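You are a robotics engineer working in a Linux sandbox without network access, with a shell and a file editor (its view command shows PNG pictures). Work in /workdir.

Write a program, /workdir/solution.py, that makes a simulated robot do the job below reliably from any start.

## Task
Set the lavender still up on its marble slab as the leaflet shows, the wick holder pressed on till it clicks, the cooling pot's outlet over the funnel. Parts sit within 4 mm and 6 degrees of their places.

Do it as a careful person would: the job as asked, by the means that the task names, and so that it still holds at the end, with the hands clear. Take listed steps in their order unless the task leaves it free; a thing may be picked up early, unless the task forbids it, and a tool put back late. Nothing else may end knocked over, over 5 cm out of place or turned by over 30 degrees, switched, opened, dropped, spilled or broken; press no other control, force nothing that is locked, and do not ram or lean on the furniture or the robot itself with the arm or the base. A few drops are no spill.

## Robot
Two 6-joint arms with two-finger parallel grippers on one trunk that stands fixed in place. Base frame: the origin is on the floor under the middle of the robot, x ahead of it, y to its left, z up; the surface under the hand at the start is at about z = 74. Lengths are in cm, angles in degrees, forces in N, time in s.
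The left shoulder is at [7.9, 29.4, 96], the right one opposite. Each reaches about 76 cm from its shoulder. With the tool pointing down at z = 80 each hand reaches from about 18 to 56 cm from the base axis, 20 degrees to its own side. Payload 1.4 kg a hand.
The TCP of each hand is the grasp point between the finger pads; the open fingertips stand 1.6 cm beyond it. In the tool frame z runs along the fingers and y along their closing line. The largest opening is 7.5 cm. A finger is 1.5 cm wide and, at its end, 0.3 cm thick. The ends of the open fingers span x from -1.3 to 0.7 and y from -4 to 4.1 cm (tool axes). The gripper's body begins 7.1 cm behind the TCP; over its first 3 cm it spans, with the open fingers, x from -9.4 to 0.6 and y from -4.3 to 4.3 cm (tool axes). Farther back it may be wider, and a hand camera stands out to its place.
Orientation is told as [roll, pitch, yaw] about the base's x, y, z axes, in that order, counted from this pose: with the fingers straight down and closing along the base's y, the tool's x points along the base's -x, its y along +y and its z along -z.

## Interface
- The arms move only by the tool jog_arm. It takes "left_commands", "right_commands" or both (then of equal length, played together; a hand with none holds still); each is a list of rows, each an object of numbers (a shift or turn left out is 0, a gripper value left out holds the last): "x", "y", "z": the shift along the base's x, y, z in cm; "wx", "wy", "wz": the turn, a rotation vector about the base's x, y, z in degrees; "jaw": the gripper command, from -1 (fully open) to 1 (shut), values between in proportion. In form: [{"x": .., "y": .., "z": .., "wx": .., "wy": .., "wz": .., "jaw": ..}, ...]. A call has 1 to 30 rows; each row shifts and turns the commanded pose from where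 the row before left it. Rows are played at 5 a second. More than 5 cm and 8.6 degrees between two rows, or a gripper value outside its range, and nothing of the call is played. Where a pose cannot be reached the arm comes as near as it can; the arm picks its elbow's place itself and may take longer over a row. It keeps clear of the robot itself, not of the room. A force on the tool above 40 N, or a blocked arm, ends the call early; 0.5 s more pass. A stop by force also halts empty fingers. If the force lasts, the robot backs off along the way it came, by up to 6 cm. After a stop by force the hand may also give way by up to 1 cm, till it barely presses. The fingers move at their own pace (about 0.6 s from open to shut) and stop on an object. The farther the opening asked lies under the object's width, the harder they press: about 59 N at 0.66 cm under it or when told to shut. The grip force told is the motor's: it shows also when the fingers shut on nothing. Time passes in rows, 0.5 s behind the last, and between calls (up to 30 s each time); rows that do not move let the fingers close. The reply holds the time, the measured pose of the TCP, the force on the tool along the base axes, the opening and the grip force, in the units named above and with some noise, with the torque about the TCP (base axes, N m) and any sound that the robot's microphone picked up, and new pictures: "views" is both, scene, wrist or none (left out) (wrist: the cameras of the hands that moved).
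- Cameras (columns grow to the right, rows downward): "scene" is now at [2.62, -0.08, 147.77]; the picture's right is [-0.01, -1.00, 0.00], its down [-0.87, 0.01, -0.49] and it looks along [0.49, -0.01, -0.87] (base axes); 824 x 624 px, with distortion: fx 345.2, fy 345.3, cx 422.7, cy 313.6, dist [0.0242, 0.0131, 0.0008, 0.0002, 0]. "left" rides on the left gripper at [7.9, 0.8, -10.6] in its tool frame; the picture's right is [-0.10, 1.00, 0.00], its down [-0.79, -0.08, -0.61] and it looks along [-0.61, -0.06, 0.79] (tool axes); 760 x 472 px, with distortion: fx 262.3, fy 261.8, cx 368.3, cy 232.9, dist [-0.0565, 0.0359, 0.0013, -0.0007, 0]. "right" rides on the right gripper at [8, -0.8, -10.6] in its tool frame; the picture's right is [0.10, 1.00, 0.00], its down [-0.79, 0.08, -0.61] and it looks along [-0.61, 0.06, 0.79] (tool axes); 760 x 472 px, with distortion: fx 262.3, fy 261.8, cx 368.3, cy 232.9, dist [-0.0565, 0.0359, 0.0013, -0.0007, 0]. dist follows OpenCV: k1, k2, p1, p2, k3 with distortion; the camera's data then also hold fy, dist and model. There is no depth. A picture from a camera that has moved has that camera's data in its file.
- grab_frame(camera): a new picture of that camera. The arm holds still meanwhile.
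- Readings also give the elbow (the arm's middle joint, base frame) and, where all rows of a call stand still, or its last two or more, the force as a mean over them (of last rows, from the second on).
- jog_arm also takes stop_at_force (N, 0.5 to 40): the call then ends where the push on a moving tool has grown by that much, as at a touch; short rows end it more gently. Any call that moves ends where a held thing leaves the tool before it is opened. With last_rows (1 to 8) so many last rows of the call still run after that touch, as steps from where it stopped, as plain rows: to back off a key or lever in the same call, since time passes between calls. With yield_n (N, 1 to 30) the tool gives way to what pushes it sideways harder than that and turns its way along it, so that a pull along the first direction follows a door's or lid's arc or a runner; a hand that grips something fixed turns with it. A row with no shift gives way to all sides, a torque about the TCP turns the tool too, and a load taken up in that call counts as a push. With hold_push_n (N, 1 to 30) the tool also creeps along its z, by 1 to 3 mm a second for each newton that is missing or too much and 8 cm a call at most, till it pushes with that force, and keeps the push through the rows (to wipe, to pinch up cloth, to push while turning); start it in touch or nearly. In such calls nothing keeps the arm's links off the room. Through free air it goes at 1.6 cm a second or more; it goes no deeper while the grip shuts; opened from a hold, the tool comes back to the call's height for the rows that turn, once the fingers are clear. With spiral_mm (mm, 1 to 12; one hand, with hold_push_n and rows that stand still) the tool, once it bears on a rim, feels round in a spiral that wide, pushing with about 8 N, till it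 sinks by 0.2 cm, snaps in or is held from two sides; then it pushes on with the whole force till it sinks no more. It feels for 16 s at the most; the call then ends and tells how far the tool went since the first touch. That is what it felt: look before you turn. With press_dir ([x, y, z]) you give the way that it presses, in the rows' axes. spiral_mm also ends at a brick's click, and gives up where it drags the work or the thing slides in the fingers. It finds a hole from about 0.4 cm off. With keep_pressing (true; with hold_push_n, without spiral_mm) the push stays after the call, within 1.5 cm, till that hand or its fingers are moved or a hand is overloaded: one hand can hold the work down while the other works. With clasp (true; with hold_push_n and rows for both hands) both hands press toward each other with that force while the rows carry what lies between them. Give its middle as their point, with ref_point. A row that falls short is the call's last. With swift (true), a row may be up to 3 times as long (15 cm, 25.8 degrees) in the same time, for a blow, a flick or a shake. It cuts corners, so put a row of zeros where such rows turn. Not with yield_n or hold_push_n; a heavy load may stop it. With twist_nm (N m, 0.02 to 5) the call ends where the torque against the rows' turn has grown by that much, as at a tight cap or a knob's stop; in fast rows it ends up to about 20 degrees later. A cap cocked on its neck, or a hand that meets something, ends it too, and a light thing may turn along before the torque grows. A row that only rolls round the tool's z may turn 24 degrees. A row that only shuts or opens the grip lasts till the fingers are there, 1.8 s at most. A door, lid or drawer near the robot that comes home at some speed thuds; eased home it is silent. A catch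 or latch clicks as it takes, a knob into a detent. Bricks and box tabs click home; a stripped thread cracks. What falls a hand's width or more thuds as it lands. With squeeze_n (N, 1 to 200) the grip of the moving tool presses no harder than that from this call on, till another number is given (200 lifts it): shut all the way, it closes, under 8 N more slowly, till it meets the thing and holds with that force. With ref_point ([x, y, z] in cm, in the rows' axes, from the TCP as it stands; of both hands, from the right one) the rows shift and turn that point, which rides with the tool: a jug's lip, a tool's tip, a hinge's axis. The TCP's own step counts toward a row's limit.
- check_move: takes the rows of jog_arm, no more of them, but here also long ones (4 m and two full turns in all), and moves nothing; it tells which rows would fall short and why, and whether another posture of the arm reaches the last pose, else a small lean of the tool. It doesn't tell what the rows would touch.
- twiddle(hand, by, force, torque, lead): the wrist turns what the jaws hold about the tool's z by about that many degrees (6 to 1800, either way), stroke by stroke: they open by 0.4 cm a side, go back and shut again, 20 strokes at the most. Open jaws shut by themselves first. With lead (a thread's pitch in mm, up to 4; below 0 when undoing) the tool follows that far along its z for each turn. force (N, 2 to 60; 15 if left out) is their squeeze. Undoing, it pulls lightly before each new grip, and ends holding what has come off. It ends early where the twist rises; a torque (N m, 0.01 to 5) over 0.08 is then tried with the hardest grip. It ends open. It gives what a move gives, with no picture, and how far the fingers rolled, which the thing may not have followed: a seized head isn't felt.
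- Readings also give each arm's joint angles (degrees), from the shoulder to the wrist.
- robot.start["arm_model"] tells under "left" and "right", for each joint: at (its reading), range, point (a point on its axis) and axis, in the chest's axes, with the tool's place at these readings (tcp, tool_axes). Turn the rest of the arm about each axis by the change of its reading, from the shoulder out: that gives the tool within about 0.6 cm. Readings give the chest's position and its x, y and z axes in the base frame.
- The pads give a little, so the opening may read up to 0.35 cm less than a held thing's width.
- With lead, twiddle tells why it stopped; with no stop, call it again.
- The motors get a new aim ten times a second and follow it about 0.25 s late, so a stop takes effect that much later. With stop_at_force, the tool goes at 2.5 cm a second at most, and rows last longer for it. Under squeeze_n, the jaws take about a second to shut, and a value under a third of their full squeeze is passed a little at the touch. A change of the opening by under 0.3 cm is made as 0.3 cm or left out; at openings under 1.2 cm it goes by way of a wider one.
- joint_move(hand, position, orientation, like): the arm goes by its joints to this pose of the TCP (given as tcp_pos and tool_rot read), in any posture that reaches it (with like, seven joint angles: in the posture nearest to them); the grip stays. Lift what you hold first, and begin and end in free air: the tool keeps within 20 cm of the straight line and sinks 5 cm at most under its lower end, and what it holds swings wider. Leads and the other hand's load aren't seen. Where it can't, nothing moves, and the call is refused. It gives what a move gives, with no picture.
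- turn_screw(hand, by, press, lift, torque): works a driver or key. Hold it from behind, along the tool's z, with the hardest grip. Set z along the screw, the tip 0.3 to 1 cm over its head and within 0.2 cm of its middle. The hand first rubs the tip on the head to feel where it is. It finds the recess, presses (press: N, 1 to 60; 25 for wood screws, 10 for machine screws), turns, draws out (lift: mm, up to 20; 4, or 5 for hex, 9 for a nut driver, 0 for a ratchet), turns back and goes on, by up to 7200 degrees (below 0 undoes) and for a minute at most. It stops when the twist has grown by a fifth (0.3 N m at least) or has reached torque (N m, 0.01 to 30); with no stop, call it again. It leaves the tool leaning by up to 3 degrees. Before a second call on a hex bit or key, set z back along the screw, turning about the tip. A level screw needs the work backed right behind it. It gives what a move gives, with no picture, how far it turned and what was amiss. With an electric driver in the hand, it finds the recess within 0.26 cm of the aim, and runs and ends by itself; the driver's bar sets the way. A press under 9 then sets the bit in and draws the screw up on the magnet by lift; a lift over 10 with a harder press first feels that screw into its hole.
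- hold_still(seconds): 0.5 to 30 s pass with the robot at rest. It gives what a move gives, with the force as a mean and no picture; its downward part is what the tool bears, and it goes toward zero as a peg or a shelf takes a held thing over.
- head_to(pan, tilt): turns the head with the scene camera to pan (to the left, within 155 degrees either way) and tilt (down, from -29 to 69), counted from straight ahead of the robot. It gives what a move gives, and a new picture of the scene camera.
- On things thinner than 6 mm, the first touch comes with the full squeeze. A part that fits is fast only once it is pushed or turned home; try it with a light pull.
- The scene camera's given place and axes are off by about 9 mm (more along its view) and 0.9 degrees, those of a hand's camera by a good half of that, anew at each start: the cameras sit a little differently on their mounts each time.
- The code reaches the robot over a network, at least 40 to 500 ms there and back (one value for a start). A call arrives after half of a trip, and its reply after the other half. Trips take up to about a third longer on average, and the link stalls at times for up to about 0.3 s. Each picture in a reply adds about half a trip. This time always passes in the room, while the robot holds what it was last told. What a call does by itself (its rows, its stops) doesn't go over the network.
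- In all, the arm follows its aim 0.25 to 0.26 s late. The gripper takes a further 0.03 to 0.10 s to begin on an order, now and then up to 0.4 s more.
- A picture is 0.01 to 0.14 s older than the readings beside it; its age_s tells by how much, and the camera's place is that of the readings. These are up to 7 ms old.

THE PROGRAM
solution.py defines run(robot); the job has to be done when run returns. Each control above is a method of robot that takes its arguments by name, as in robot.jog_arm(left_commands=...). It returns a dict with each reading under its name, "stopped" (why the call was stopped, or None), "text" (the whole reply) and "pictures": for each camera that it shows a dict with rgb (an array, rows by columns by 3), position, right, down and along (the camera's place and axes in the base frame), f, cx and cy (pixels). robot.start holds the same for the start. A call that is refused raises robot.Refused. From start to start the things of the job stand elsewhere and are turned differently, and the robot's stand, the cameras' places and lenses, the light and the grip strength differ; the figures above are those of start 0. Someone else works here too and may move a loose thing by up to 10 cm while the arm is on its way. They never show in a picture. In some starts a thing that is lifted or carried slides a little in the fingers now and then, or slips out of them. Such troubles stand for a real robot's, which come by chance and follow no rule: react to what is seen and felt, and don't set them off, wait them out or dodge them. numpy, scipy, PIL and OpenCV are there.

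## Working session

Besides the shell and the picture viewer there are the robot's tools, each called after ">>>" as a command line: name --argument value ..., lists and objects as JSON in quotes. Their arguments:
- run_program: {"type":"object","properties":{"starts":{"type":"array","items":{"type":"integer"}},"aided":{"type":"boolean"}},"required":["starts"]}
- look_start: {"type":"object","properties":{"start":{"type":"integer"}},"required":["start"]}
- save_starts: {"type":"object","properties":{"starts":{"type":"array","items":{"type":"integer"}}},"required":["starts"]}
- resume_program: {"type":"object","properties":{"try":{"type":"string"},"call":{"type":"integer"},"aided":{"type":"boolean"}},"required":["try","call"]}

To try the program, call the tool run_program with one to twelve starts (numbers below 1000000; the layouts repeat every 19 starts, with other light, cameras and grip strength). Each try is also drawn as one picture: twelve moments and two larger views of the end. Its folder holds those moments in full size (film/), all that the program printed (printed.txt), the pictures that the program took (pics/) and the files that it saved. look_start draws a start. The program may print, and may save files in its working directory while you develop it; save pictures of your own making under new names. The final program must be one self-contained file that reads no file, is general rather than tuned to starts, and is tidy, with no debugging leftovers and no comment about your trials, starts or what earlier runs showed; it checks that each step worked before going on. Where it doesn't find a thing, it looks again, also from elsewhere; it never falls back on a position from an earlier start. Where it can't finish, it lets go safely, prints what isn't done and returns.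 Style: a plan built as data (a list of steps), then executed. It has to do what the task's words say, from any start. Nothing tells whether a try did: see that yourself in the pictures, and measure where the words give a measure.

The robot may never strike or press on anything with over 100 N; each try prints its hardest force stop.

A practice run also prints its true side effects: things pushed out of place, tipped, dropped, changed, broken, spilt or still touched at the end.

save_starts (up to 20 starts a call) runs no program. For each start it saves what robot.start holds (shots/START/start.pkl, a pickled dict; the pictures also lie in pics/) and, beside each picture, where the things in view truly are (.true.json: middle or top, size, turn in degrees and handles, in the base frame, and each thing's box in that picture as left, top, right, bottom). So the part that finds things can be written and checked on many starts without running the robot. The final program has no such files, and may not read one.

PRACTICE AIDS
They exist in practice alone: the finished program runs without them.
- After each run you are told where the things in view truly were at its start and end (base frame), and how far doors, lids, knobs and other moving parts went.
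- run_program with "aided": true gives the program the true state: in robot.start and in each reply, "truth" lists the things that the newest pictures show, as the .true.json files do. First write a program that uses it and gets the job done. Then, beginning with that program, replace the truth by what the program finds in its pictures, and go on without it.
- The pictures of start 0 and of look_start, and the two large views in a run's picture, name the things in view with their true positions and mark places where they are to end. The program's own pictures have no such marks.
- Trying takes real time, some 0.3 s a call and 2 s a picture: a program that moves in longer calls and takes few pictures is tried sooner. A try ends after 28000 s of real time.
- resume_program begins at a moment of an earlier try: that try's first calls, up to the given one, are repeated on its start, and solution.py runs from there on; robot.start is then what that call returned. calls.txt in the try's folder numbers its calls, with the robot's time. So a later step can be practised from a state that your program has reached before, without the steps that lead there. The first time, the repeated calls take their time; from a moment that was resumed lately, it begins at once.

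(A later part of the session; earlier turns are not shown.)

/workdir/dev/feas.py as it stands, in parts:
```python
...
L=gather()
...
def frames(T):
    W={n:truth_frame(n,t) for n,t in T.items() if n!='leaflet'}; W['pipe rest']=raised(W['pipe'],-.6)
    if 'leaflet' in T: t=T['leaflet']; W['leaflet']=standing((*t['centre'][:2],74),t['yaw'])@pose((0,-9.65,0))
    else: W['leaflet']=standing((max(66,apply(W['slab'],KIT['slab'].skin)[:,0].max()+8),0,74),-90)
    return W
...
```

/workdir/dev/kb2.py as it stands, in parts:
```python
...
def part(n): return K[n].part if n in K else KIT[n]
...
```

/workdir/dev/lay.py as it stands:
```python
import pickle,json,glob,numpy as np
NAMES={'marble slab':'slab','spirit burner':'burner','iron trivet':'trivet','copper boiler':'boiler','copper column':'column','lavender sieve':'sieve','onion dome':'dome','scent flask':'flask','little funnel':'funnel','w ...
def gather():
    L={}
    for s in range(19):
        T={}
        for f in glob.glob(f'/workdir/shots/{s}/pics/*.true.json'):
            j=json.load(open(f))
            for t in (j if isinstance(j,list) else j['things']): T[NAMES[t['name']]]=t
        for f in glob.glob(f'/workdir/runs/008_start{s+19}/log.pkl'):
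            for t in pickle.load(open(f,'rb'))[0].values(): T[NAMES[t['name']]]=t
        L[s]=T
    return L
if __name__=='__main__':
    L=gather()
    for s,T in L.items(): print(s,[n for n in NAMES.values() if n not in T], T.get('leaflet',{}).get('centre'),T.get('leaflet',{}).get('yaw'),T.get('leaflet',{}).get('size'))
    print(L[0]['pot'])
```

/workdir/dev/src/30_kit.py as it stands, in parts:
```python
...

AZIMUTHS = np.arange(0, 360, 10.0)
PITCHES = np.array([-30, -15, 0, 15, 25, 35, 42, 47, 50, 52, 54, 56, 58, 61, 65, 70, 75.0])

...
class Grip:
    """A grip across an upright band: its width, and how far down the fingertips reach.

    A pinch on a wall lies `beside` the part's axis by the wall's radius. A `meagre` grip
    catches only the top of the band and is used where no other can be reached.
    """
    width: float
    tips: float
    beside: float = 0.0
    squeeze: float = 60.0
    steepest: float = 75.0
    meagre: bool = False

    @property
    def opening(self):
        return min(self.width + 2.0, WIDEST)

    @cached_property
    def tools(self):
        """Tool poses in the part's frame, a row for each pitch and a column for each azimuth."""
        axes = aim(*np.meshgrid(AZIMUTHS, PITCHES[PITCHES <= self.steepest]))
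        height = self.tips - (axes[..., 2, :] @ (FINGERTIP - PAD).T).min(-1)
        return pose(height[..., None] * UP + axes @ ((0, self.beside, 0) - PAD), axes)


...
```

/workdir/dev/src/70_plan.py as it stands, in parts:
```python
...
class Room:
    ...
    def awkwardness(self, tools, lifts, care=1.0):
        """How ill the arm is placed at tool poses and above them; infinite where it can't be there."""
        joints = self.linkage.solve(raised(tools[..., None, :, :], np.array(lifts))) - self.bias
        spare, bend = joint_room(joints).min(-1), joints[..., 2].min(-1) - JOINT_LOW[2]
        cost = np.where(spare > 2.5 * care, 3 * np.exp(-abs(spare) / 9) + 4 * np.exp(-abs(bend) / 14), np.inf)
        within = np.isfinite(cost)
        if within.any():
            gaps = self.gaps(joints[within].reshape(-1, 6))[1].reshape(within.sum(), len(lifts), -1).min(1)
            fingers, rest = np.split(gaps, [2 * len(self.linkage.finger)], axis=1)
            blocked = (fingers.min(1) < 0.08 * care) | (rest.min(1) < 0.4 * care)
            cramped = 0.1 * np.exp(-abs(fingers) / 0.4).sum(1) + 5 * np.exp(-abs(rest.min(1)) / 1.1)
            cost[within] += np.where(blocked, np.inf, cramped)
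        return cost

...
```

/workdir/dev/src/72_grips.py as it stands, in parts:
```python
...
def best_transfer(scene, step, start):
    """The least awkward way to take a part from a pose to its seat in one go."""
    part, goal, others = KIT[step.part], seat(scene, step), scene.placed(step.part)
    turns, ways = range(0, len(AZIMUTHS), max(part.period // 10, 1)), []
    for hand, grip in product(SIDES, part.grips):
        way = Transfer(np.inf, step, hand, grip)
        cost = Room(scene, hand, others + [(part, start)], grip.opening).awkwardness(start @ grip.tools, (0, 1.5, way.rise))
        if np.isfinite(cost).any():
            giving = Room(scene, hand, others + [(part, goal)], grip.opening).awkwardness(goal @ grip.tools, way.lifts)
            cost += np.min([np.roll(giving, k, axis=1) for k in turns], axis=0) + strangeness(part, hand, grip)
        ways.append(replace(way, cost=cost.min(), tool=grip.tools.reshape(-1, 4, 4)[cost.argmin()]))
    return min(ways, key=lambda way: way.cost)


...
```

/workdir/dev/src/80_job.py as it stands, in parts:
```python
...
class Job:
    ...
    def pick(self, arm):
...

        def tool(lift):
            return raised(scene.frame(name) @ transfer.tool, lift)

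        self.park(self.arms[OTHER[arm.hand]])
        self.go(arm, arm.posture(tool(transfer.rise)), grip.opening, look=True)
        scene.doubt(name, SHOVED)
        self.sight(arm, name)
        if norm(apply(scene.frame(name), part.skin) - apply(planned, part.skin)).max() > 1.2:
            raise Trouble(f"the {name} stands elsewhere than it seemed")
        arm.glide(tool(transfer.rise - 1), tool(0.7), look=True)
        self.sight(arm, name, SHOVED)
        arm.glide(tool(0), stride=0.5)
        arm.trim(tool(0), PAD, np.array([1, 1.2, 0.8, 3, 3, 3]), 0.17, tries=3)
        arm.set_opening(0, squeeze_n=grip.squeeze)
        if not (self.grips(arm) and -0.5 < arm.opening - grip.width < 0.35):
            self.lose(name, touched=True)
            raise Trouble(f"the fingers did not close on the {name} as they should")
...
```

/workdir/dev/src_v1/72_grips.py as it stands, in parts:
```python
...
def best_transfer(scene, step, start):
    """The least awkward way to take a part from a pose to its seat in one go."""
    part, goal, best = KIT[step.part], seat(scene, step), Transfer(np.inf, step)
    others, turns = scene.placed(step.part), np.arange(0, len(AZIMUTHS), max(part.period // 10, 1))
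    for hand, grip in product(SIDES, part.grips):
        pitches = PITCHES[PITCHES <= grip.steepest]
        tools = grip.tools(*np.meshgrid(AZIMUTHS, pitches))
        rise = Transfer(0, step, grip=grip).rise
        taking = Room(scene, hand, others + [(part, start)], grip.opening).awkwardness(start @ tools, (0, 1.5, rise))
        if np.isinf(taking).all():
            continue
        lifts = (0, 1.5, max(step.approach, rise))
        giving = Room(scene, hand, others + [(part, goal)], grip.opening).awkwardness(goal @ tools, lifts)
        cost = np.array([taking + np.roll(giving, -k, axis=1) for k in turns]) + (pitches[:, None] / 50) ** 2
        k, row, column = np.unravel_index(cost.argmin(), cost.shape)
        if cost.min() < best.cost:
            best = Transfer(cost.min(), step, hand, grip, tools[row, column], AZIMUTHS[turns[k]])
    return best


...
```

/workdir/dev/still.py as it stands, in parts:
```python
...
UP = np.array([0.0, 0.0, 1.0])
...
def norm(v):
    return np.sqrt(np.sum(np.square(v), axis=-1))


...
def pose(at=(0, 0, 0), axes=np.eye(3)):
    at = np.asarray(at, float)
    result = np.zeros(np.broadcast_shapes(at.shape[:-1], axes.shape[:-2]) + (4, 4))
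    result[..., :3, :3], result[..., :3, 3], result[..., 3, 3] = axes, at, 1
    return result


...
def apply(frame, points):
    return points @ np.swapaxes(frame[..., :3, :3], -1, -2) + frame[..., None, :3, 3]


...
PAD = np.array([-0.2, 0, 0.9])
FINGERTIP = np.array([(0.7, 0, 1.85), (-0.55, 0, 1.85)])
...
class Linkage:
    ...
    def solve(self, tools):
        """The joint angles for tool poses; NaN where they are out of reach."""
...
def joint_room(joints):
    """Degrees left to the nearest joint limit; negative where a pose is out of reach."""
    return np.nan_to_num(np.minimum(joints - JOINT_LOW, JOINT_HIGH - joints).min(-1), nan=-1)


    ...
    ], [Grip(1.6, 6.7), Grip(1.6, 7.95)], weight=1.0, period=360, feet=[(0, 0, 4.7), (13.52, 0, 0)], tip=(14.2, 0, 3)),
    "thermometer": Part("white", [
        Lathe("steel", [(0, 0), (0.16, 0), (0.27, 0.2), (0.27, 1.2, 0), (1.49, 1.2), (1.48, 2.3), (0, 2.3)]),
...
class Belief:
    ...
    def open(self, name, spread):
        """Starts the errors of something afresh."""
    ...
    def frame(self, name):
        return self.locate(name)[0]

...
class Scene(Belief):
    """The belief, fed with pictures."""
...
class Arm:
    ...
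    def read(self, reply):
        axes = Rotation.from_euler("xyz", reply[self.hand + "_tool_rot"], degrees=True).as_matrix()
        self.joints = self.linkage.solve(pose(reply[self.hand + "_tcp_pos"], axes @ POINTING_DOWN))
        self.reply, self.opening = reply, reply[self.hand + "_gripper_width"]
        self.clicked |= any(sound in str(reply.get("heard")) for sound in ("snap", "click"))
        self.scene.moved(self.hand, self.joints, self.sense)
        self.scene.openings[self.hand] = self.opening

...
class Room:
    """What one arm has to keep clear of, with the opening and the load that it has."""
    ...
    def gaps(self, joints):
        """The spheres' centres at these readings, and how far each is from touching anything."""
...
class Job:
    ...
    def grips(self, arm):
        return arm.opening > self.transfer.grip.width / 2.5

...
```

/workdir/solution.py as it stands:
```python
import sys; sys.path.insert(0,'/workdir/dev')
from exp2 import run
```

```bash
cd /workdir/dev && printf "import sys; sys.path.insert(0,'/workdir/dev')\nfrom logger import run\n" > ../solution.py; export OMP_NUM_THREADS=1 OPENBLAS_NUM_THREADS=1; cat > t19.py <<'EOF'
from feas import *
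def probe(s,name,hand,tipss,shift=(0,0)):
    W=frames(L[s]); order=[p.part for p in PLAN]; sc=Scene(); part=KIT[name]
    for st in PLAN[:order.index(name)]: W.pop(st.part)
    W[name]=pose((*shift,0))@W[name]
    room=Room(sc,hand,[(KIT[n],F) for n,F in W.items()],part.grips[0].opening)
    for tips in tipss:
      for back in (0,.3,.5):
        A,P=np.meshgrid(np.arange(-60,61,2.5),np.arange(44,66,1.)); axes=aim(A,P).reshape(-1,3,3); A,P=A.ravel(),P.ravel()
        h=tips-(axes[:,2,:]@(FINGERTIP-PAD).T).min(-1); tools=pose(W[name][:3,3]+h[:,None]*UP-axes@PAD-back*np.c_[np.cos(np.radians(A)),np.sin(np.radians(A)),0*A],axes)
        q=LINKAGES[hand].solve(tools); r=joint_room(q); ok=np.nonzero(r>0)[0]; g=room.gaps(q[ok])[1][:,2*len(LINKAGES[hand].finger):].min(1)
        o=f'{s} {name} tips {tips} back {back}:'
        for need in (.5,2.5,6):
            k=np.where(r[ok]>need,g,-9); i=k.argmax(); o+=f'  room>{need}: gap {k[i]:.2f} az {A[ok[i]]} p {P[ok[i]]}'
        print(o)
probe(10,'thermometer','right',(1.45,1.7)); probe(2,'funnel','right',(1.4,2.0))
EOF
python t19.py
```

```text
10 thermometer tips 1.45 back 0:  room>0.5: gap 0.10 az -27.5 p 59.0  room>2.5: gap 0.10 az -27.5 p 59.0  room>6: gap 0.01 az -27.5 p 60.0
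10 thermometer tips 1.45 back 0.3:  room>0.5: gap 0.29 az -30.0 p 59.0  room>2.5: gap 0.29 az -30.0 p 59.0  room>6: gap 0.24 az -27.5 p 59.0
10 thermometer tips 1.45 back 0.5:  room>0.5: gap 0.56 az -30.0 p 58.0  room>2.5: gap 0.35 az -27.5 p 57.0  room>6: gap 0.34 az -27.5 p 58.0
10 thermometer tips 1.7 back 0:  room>0.5: gap 0.26 az -30.0 p 60.0  room>2.5: gap 0.26 az -30.0 p 60.0  room>6: gap 0.09 az -27.5 p 60.0
10 thermometer tips 1.7 back 0.3:  room>0.5: gap 0.54 az -30.0 p 59.0  room>2.5: gap 0.54 az -30.0 p 59.0  room>6: gap 0.26 az -30.0 p 60.0
10 thermometer tips 1.7 back 0.5:  room>0.5: gap 0.81 az -30.0 p 58.0  room>2.5: gap 0.54 az -30.0 p 59.0  room>6: gap 0.54 az -30.0 p 59.0
2 funnel tips 1.4 back 0:  room>0.5: gap 0.86 az 0.0 p 49.0  room>2.5: gap 0.75 az 0.0 p 50.0  room>6: gap 0.75 az 0.0 p 50.0
2 funnel tips 1.4 back 0.3:  room>0.5: gap 0.59 az 0.0 p 49.0  room>2.5: gap 0.59 az 0.0 p 49.0  room>6: gap 0.59 az 0.0 p 49.0
2 funnel tips 1.4 back 0.5:  room>0.5: gap 0.51 az 0.0 p 48.0  room>2.5: gap 0.51 az 0.0 p 48.0  room>6: gap 0.41 az 0.0 p 49.0
2 funnel tips 2.0 back 0:  room>0.5: gap 0.86 az 0.0 p 49.0  room>2.5: gap 0.75 az 0.0 p 50.0  room>6: gap 0.75 az 0.0 p 50.0
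2 funnel tips 2.0 back 0.3:  room>0.5: gap 0.59 az 0.0 p 49.0  room>2.5: gap 0.59 az 0.0 p 49.0  room>6: gap 0.48 az 0.0 p 50.0
2 funnel tips 2.0 back 0.5:  room>0.5: gap 0.51 az 0.0 p 48.0  room>2.5: gap 0.51 az 0.0 p 48.0  room>6: gap 0.41 az 0.0 p 49.0
```

```bash
cd /workdir/dev && python - <<'EOF'
def rep(a,b):
    global s
    assert s.count(a)==1,(s.count(a),a); s=s.replace(a,b)
p='src/30_kit.py'; s=open(p).read()
rep("AZIMUTHS = np.arange(0, 360, 10.0)","AZIMUTHS = np.arange(0, 360, 5.0)")
rep("54, 56, 58, 61, 65","54, 56, 58, 59.5, 61, 65")
rep('''        height = self.tips - (axes[..., 2, :] @ (FINGERTIP - PAD).T).min(-1)
        return pose(height[..., None] * UP + axes @ ((0, self.beside, 0) - PAD), axes)
''','''        pad = PAD + (0, 0, 0.35 * self.meagre)
        height = self.tips - (axes[..., 2, :] @ (FINGERTIP - pad).T).min(-1)
        return pose(height[..., None] * UP + axes @ ((0, self.beside, 0) - pad), axes)
''')
rep('''catches only the top of the band and is used where no other can be reached.''','''catches only the top of the band with the pads' ends; it serves where no other can be reached.''')
open(p,'w').write(s)
p='src/70_plan.py'; s=open(p).read()
rep('''            blocked = (fingers.min(1) < 0.08 * care) | (rest.min(1) < 0.4 * care)
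            cramped = 0.1 * np.exp(-abs(fingers) / 0.4).sum(1) + 5 * np.exp(-abs(rest.min(1)) / 1.1)
''','''            rest = rest.min(1)
            blocked = (fingers.min(1) < 0.08 * care) | (rest < 0.4 * care)
            cramped = 0.1 * np.exp(-abs(fingers) / 0.4).sum(1) + 5 * np.exp(-abs(rest) / 1.1) + 5 * np.exp(-abs(rest) / 0.3)
''')
open(p,'w').write(s)
p='src/72_grips.py'; s=open(p).read()
rep('''max(part.period // 10, 1)''','''max(part.period // 5, 1)''')
rep('''        cost = Room(scene, hand, others + [(part, start)], grip.opening).awkwardness(start @ grip.tools, (0, 1.5, way.rise))
''','''        taking = Room(scene, hand, others + [(part, start)], grip.opening)
        cost = taking.awkwardness(start @ grip.tools, (0, 1.5, way.rise), care=0.3)
''')
open(p,'w').write(s)
p='src/80_job.py'; s=open(p).read()
rep('''        if norm(apply(scene.frame(name), part.skin) - apply(planned, part.skin)).max() > 1.2:
            raise''','''        cramped = np.isinf(self.room(arm, grip.opening).awkwardness(tool(0)[None], (0, 1.5, transfer.rise), care=0.1))
        if cramped.any() or norm(apply(scene.frame(name), part.skin) - apply(planned, part.skin)).max() > 1.2:
            raise''')
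open(p,'w').write(s)
EOF
./build.sh; export OMP_NUM_THREADS=1 OPENBLAS_NUM_THREADS=1; timeout 570 python fake.py 2 8 10 14 17 18 6 16 13 5 | sed -E 's/(\[Trouble[^]]*\]) (\1 )+/\1 xN /g' | cut -c1-520
```

```text
2 bul25 wil15 trl15 bol25 col25 sil35 dol42 flr25 fur52(9) per35 po*r0 por35 cor47 pil65(4) thl42 [The still is set up.] | sim 507 calls 257 pics 117 cpu 118 low (np.float64(-0.23), 94, 'funnel') ['burner:[-0.38  0.07 -0.26]', 'boiler:[-0.31 -0.07 -0.21]', 'column:[ 0.03  0.22 -0.21]', 'pedestal:[-0.3   0.15 -0.15]', 'pot:None']
8 bul35 wil25 trl15 bol15 col35 sil25 dol35 flr15 fur35 pel35 por25 cor25 pil56 thr47(5) [The still is set up.] | sim 483 calls 241 pics 110 cpu 90 low (np.float64(-0.15), 39, 'wick holder') ['burner:[0.19 0.2  0.02]', 'wick holder:[ 0.26 -0.17  0.04]', 'trivet:[-0.23 -0.02 -0.15]', 'boiler:[-0.29  0.12 -0.18]', 'dome:[ 0.05  0.05 -0.34]', 'pipe:[-0.24 -0.03 -0.13]']
10 bul25 wil42 trl25 bol35 col47 sir42 dol42 flr15 fur15 per15 po*r25 por0 cor35 pir47 thr60(16) [The still is set up.] | sim 479 calls 243 pics 117 cpu 94 low (np.float64(-0.34), 39, 'pipe') ['wick holder:[ 0.17 -0.18  0.12]', 'flask:[-0.19 -0.16 -0.11]', 'pedestal:[0.22 0.02 0.07]', 'pot:None']
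14 bur25 wil35 trl35 bor54 col52 sir42 dol47 flr47 fur42 per25 por0 cor35 pir47 thr42 [The still is set up.] | sim 473 calls 232 pics 110 cpu 83 low (np.float64(-0.04), 39, 'pipe') ['trivet:[-0.07  0.25 -0.16]', 'sieve:[-0.11 -0.07 -0.34]']
17 bul25 wil50(4) trl25 bol25 col35 sil35 dol42 flr47 fur35 per15 por25 cor35 pir47 thr42 [The still is set up.] | sim 465 calls 234 pics 110 cpu 73 low (np.float64(-0.11), 39, 'pipe') ['burner:[ 0.02  0.32 -0.17]', 'trivet:[ 0.01  0.22 -0.16]', 'boiler:[-0.14  0.2  -0.28]', 'column:[-0.12  0.08 -0.32]', 'pedestal:[-0.15 -0.16 -0.1 ]', 'pot:[-0.12 -0.06 -0.34]', 'pipe:[-0.11 -0.4  -0.31]', 'thermometer:[ 0.02  0.02 -0.38]']
18 bul47 wil25 trl25 bol35 col35 sil35 dol35 flr25 fur35 per25 por25 cor35 pir42 thr42 [The still is set up.] | sim 456 calls 225 pics 110 cpu 64 low (np.float64(0.17), 2, 'wick holder') ['wick holder:[-0.35 -0.01 -0.11]', 'pedestal:[-0.31 -0.13 -0.33]', 'pot:[-0.18  0.15 -0.29]', 'pipe:[-0.3   0.27  0.07]']
6 bul42 wil42 trl42 bol47 col54 sil52 dol56 flr15 fur47(5) per25 por25 cor35 pi*r52(4) pir52 thr47 [The still is set up.] | sim 478 calls 230 pics 117 cpu 80 low (np.float64(0.08), 0, 'burner') ['burner:[-0.21  0.12 -0.38]', 'wick holder:[ 0.14 -0.15 -0.06]', 'trivet:[-0.15  0.16 -0.42]', 'boiler:[-0.17 -0.09 -0.31]', 'pipe:[ 0.21  0.02 -0.1 ]', 'pipe:[ 0.19 -0.41  0.  ]', 'thermometer:[-0.19  0.15 -0.26]']
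16 bul25 wir25 trr15 trr15 bol35 cor35 sil47 dol42 flr15 fur25 per15 por15 cor35 pir47 thr50(4) [The still is set up.] | sim 500 calls 254 pics 117 cpu 60 low (np.float64(-0.56), 39, 'pipe') ['trivet:[-0.5  -0.45 -0.41]', 'trivet:[-0.19 -0.14 -0.17]', 'boiler:[-0.2  -0.02 -0.3 ]', 'flask:[-0.22 -0.02 -0.3 ]']
13 bul35 wil35 trl35 bol42 col42 sil50 dol50 flr35 fur42 per0 por25 cor25 pi*r70(4) pir65(4) thr42 [The still is set up.] | sim 481 calls 238 pics 117 cpu 58 low (np.float64(-0.27), 42, 'pipe') ['wick holder:[ 0.3  -0.39  0.05]', 'column:[-0.12 -0.02 -0.38]', 'funnel:[-0.16 -0.14 -0.18]']
5 bur15 wir35 trr15 bor42 co*l35 cor25 sir25 do*l42 dor58 flr42 fur25 per25 por15(4) cor75(4) pi*r35 pir42 thr35 [The still is set up.] | sim 553 calls 262 pics 131 cpu 93 low (np.float64(0.13), 39, 'burner') ['boiler:[-0.28 -0.05 -0.45]', 'column:None', 'dome:None', 'flask:[-0.19 -0.15 -0.35]', 'pot:[ 0.19 -0.19 -0.23]', 'pipe:[ 0.02  0.29 -0.25]', 'pipe:[-0.04 -0.15 -0.31]']
```

>>> run_program --starts '[3,5,2,10]' --aided true

```text
start 3: the program ran to its end; ended at 677 s after 254 calls; force stops 0; side effects: none; picture: runs/019_start3/film.png
truly, at the start (base frame, cm): marble slab middle [47.2, 3.2, 75.0], turned 5.0 degrees; spirit burner middle [62.1, 17.9, 75.6], turned 169.0 degrees; iron trivet middle [37.4, 17.8, 76.9], turned 90.0 degrees; copper boiler middle [51.7, 19.3, 77.7], turned -109.0 degrees; copper column middle [35.8, 30.6, 76.8], turned 55.0 degrees; lavender sieve middle [46.2, 47.9, 77.0], turned -63.0 degrees; onion dome middle [63.0, 31.7, 77.3], turned -84.0 degrees; scent flask middle [54.6, -17.0, 76.5], turned -62.0 degrees; little funnel middle [48.7, -52.3, 75.4], turned -66.0 degrees; walnut pedestal middle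 [37.8, -25.3, 77.5], turned -84.0 degrees; cooling pot middle [49.2, -32.7, 77.7], turned -94.0 degrees; cooling coil middle [38.7, -40.5, 79.2], turned -3.0 degrees; swan neck pipe middle [66.7, -40.7, 79.4], turned -104.0 degrees; still thermometer middle [60.4, -24.2, 75.1], turned -75.0 degrees; wick holder middle [47.7, 33.7, 74.9], turned -63.0 degrees
truly, at the end (base frame, cm): marble slab middle [47.2, 3.2, 75.0], turned 5.0 degrees; iron trivet middle [38.0, 2.3, 78.3], turned 1.0 degrees; copper boiler middle [38.0, 2.3, 84.1], turned -138.0 degrees; copper column middle [38.1, 2.2, 89.4], turned 81.0 degrees; onion dome middle [38.1, 2.2, 94.6], turned -123.0 degrees; scent flask middle [58.5, 4.3, 77.9], turned -25.0 degrees; little funnel middle [58.6, 4.4, 80.6], turned -34.0 degrees; walnut pedestal middle [51.5, 3.6, 78.9], turned 37.0 degrees; cooling pot middle [53.5, 4.0, 85.5], turned 9.0 degrees; cooling coil middle [51.6, 3.7, 87.9], turned 3.0 degrees; swan neck pipe middle [44.8, 3.0, 96.7], turned 6.0 degrees; still thermometer middle [38.1, 2.4, 101.5], turned -34.0 degrees
[254] The still is set up.
calls 254 sim 677.1 real 3311

start 5: the program ran to its end; ended at 907 s after 350 calls; force stops 0; side effects: none; picture: runs/019_start5/film.png
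truly, at the start (base frame, cm): marble slab middle [48.9, -14.4, 75.0], turned 69.0 degrees; spirit burner middle [27.2, 2.1, 75.6], turned -141.0 degrees; iron trivet middle [29.6, -22.3, 76.9], turned -100.0 degrees; copper boiler middle [50.6, 10.0, 77.7], turned -168.0 degrees; copper column middle [35.0, 34.0, 76.8], turned -120.0 degrees; lavender sieve middle [29.6, 12.7, 77.0], turned -4.0 degrees; onion dome middle [67.3, 25.5, 77.3], turned -70.0 degrees; scent flask middle [56.8, -64.6, 76.5], turned 40.0 degrees; little funnel middle [33.0, -31.5, 75.4], turned -66.0 degrees; walnut pedestal middle [31.1, -46.8, 77.5], turned -163.0 degrees; cooling pot middle [41.7, -48.5, 77.7], turned -99.0 degrees; cooling coil middle [76.6, -46.0, 79.2], turned 150.0 degrees; swan neck pipe middle [58.5, -48.0, 79.4], turned -90.0 degrees; still thermometer middle [32.9, -58.5, 75.1], turned 150.0 degrees; wick holder middle [30.1, 21.5, 74.9], turned -138.0 degrees; pipe holder middle [56.0, -48.0, 77.2], turned -90.0 degrees
truly, at the end (base frame, cm): marble slab middle [48.9, -14.4, 75.0], turned 69.0 degrees; spirit burner middle [45.7, -23.1, 77.0], turned 171.0 degrees; iron trivet middle [45.5, -23.2, 78.3], turned 158.0 degrees; copper boiler middle [45.5, -23.1, 84.1], turned -155.0 degrees; copper column middle [45.4, -23.2, 89.4], turned 144.0 degrees; onion dome middle [45.5, -23.2, 94.6], turned -71.0 degrees; scent flask middle [55.3, -1.4, 78.4], turned 101.0 degrees; little funnel middle [50.4, -3.9, 76.7], turned -49.0 degrees; walnut pedestal middle [31.1, -46.8, 77.5], turned -163.0 degrees; cooling pot middle [41.7, -48.5, 77.7], turned -99.0 degrees; cooling coil middle [76.6, -46.0, 79.2], turned 150.0 degrees; swan neck pipe middle [58.5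, -48.0, 79.4], turned -90.0 degrees; still thermometer middle [32.9, -58.5, 75.1], turned 150.0 degrees; pipe holder middle [56.0, -48.0, 77.2], turned -90.0 degrees; spindle holder middle [37.5, 80.5, 76.2], turned -90.0 degrees
[213] Trouble with the funnel: the funnel is not where it should be.
[234] Trouble with the funnel: the funnel is nowhere to be seen.
[253] Trouble with the funnel: the funnel is nowhere to be seen.
[272] Trouble with the funnel: the funnel is nowhere to be seen.
[291] Trouble with the funnel: the funnel is nowhere to be seen.
[310] Trouble with the funnel: the funnel is nowhere to be seen.
[329] Trouble with the funnel: the funnel is nowhere to be seen.
[348] Trouble with the funnel: the funnel is nowhere to be seen.
[348] Stopped: the funnel does not get to its place.
[350] Not done: funnel onto flask, pedestal onto slab, pot onto pedestal, coil onto pot, pipe onto dome, thermometer onto pipe.
calls 350 sim 907.0 real 3703

start 2: the program ran to its end; ended at 761 s after 259 calls; force stops 0; side effects: none; picture: runs/019_start2/film.png
truly, at the start (base frame, cm): marble slab middle [47.8, 9.4, 75.0], turned -90.0 degrees; spirit burner middle [61.4, 30.6, 75.6], turned -160.0 degrees; iron trivet middle [33.6, 18.0, 76.9], turned -35.0 degrees; copper boiler middle [49.5, 38.5, 77.7], turned -85.0 degrees; copper column middle [36.3, 32.3, 76.8], turned -143.0 degrees; lavender sieve middle [46.3, 59.2, 77.0], turned -136.0 degrees; onion dome middle [60.9, 53.7, 77.3], turned -89.0 degrees; scent flask middle [50.0, -12.5, 76.5], turned 1.0 degrees; little funnel middle [73.3, -14.8, 75.4], turned -150.0 degrees; walnut pedestal middle [44.2, -43.0, 77.5], turned -159.0 degrees; cooling pot middle [42.6, -24.2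, 77.7], turned 37.0 degrees; cooling coil middle [55.5, -38.8, 79.2], turned -177.0 degrees; swan neck pipe middle [63.2, -20.1, 79.4], turned -93.0 degrees; still thermometer middle [40.9, -12.0, 75.1], turned 159.0 degrees; wick holder middle [34.0, 48.7, 74.9], turned 105.0 degrees; pipe holder middle [60.7, -19.9, 77.2], turned -93.0 degrees
truly, at the end (base frame, cm): marble slab middle [47.8, 9.4, 75.0], turned -90.0 degrees; spirit burner middle [47.9, 18.6, 77.0], turned 120.0 degrees; iron trivet middle [47.9, 18.6, 78.3], turned -90.0 degrees; copper boiler middle [47.9, 18.5, 84.1], turned -110.0 degrees; copper column middle [47.8, 18.5, 89.4], turned -93.0 degrees; onion dome middle [47.9, 18.4, 94.6], turned -128.0 degrees; scent flask middle [49.2, -0.9, 78.5], turned 14.0 degrees; little funnel middle [45.0, -4.7, 76.6], turned -65.0 degrees; walnut pedestal middle [44.2, -43.0, 77.5], turned -159.0 degrees; cooling pot middle [42.6, -24.2, 77.7], turned 37.0 degrees; cooling coil middle [55.5, -38.8, 79.2], turned -177.0 degrees; swan neck pipe middle [63.2, -20.1, 79.4], turned -93.0 degrees; still thermometer middle [40.9, -12.0, 75.1], turned 159.0 degrees
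[156] Trouble with the funnel: the funnel stands elsewhere than it seemed.
[188] Trouble with the funnel: the funnel is not where it should be.
[211] Trouble with the funnel: the funnel is nowhere to be seen.
[220] Trouble with the funnel: the funnel stands elsewhere than it seemed.
[224] Trouble with the funnel: the funnel is not where it should be.
[235] Trouble with the funnel: the funnel is not where it should be.
[246] Trouble with the funnel: the funnel is not where it should be.
[255] Trouble with the funnel: the funnel is not where it should be.
[255] Stopped: the funnel does not get to its place.
[259] Not done: funnel onto flask, pedestal onto slab, pot onto pedestal, coil onto pot, pipe onto dome, thermometer onto pipe.
calls 259 sim 760.4 real 3158

start 10: the program ran to its end; ended at 717 s after 320 calls; force stops 0; side effects: none; picture: runs/019_start10/film.png
truly, at the start (base frame, cm): marble slab middle [46.1, -13.7, 75.0], turned -87.0 degrees; spirit burner middle [43.3, 40.5, 75.6], turned -68.0 degrees; iron trivet middle [44.1, 14.3, 76.9], turned 82.0 degrees; copper boiler middle [56.3, 14.7, 77.7], turned -88.0 degrees; copper column middle [67.9, 27.1, 76.8], turned 163.0 degrees; lavender sieve middle [33.0, 22.7, 77.0], turned 168.0 degrees; onion dome middle [55.5, 26.1, 77.3], turned 91.0 degrees; scent flask middle [42.3, -37.6, 76.5], turned -73.0 degrees; little funnel middle [50.5, -37.7, 75.4], turned -24.0 degrees; walnut pedestal middle [33.2, -23.1, 77.5], turned -175.0 degrees; cooling pot middle [61.5, -18.0, 77.7], turned 68.0 degrees; cooling coil middle [36.3, -53.1, 79.2], turned -56.0 degrees; swan neck pipe middle [63.5, -43.0, 79.4], turned -90.0 degrees; still thermometer middle [76.6, -38.8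, 75.1], turned 100.0 degrees; wick holder middle [61.1, 0.0, 74.9], turned -10.0 degrees; pipe holder middle [61.0, -43.0, 77.2], turned -90.0 degrees
truly, at the end (base frame, cm): marble slab middle [46.1, -13.7, 75.0], turned -87.0 degrees; spirit burner middle [45.7, -4.5, 77.0], turned 176.0 degrees; iron trivet middle [45.6, -4.5, 78.3], turned 93.0 degrees; copper boiler middle [45.6, -4.6, 84.1], turned -114.0 degrees; copper column middle [45.6, -4.6, 89.4], turned 137.0 degrees; onion dome middle [45.6, -4.5, 94.6], turned 44.0 degrees; scent flask middle [46.7, -25.1, 77.9], turned -59.0 degrees; little funnel middle [46.7, -25.1, 80.6], turned -5.0 degrees; walnut pedestal middle [46.4, -17.9, 78.9], turned 124.0 degrees; cooling pot middle [46.7, -19.9, 85.5], turned -81.0 degrees; cooling coil middle [46.4, -17.9, 87.9], turned 42.0 degrees; swan neck pipe middle [44.9, -10.8, 95.1], turned -97.0 degrees; still thermometer middle [76.6, -38.8, 75.1], turned 100.0 degrees; pipe holder middle [60.9, -43.0, 77.2], turned -90.0 degrees
[267] Trouble with the pipe: the pipe is not where it should be.
[274] Trouble with the pipe: the pipe is not where it should be.
[281] Trouble with the pipe: the pipe is not where it should be.
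[288] Trouble with the pipe: the pipe is not where it should be.
[295] Trouble with the pipe: the pipe is not where it should be.
[302] Trouble with the pipe: the pipe is not where it should be.
[309] Trouble with the pipe: the pipe is not where it should be.
[316] Trouble with the pipe: the pipe is not where it should be.
[316] Stopped: the pipe does not get to its place.
[320] Not done: pipe onto dome, thermometer onto pipe.
calls 320 sim 716.6 real 3262
```

```bash
cd /workdir/dev; ls; wc -l src/*.py; cat build.sh; ls ../runs
```

```text
__pycache__
acc.py
build.sh
bund.py
cal1.pkl
cmd.pkl
dp.pkl
eh.pkl
exp1.py
exp2.py
ey.pkl
ey2.pkl
fake.py
feas.py
fing.py
fr.py
heads.py
held.py
kb.py
kb2.pkl
kb2.py
kin0.py
kit0.txt
kit1.txt
kit2.txt
kit3.txt
kit4.txt
kit5.txt
kit6.txt
kit7.txt
kit8.txt
kit9.txt
kitfit.py
kp.py
lay.py
leaf.pkl
leaf2.pkl
lens.py
lg.py
lib0.py
lib1.py
logger.py
mask_0_left.npy
mask_0_right.npy
mask_10_left.npy
mask_10_right.npy
mask_3_left.npy
mask_3_right.npy
miss.py
mk5.py
mk9.py
ov.py
side.py
sideplan.pkl
sideplan.py
src
src_v1
src_v2
stiff.py
still.py
sv.py
sz.py
t.py
t10.py
t11.py
t12.py
t13.py
t14.pkl
t14.py
t15.py
t16.py
t17.py
t18.py
t19.py
t2.py
t3.py
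t4.py
t5.py
t6.py
t7.py
t8.py
t9.py
top.py
v1.py
v5.pkl
v9.pkl
vis0.py
  290 src/10_geometry.py
  117 src/20_arm.py
  165 src/30_kit.py
  222 src/40_sight.py
   88 src/42_fit.py
  134 src/45_find.py
  131 src/50_belief.py
  116 src/55_scene.py
  168 src/60_control.py
   96 src/70_plan.py
  123 src/72_grips.py
  367 src/80_job.py
 2017 total
#!/bin/bash
cd /workdir/dev; cat src/*.py > still.py
002_start1
003_start0
004_start4
005_start0
006_start0
006_start10
006_start3
007_start0
007_start10
007_start3
008_start19
008_start20
008_start21
008_start22
008_start23
008_start24
008_start25
008_start26
008_start27
008_start28
009_start0
009_start19
009_start20
009_start3
010_start0
010_start1
010_start3
010_start4
011_start1
012_start0
012_start1
012_start3
012_start4
013_start0
013_start1
013_start3
013_start5
014_start0
014_start3
014_start5
015_start0
015_start1
015_start10
015_start11
015_start2
015_start3
015_start4
015_start5
015_start6
015_start7
015_start8
015_start9
016_start12
016_start13
016_start14
016_start15
016_start16
016_start17
016_start18
017_start12
017_start2
018_start12
018_start2
018_start7
019_start10
019_start2
019_start3
019_start5
```

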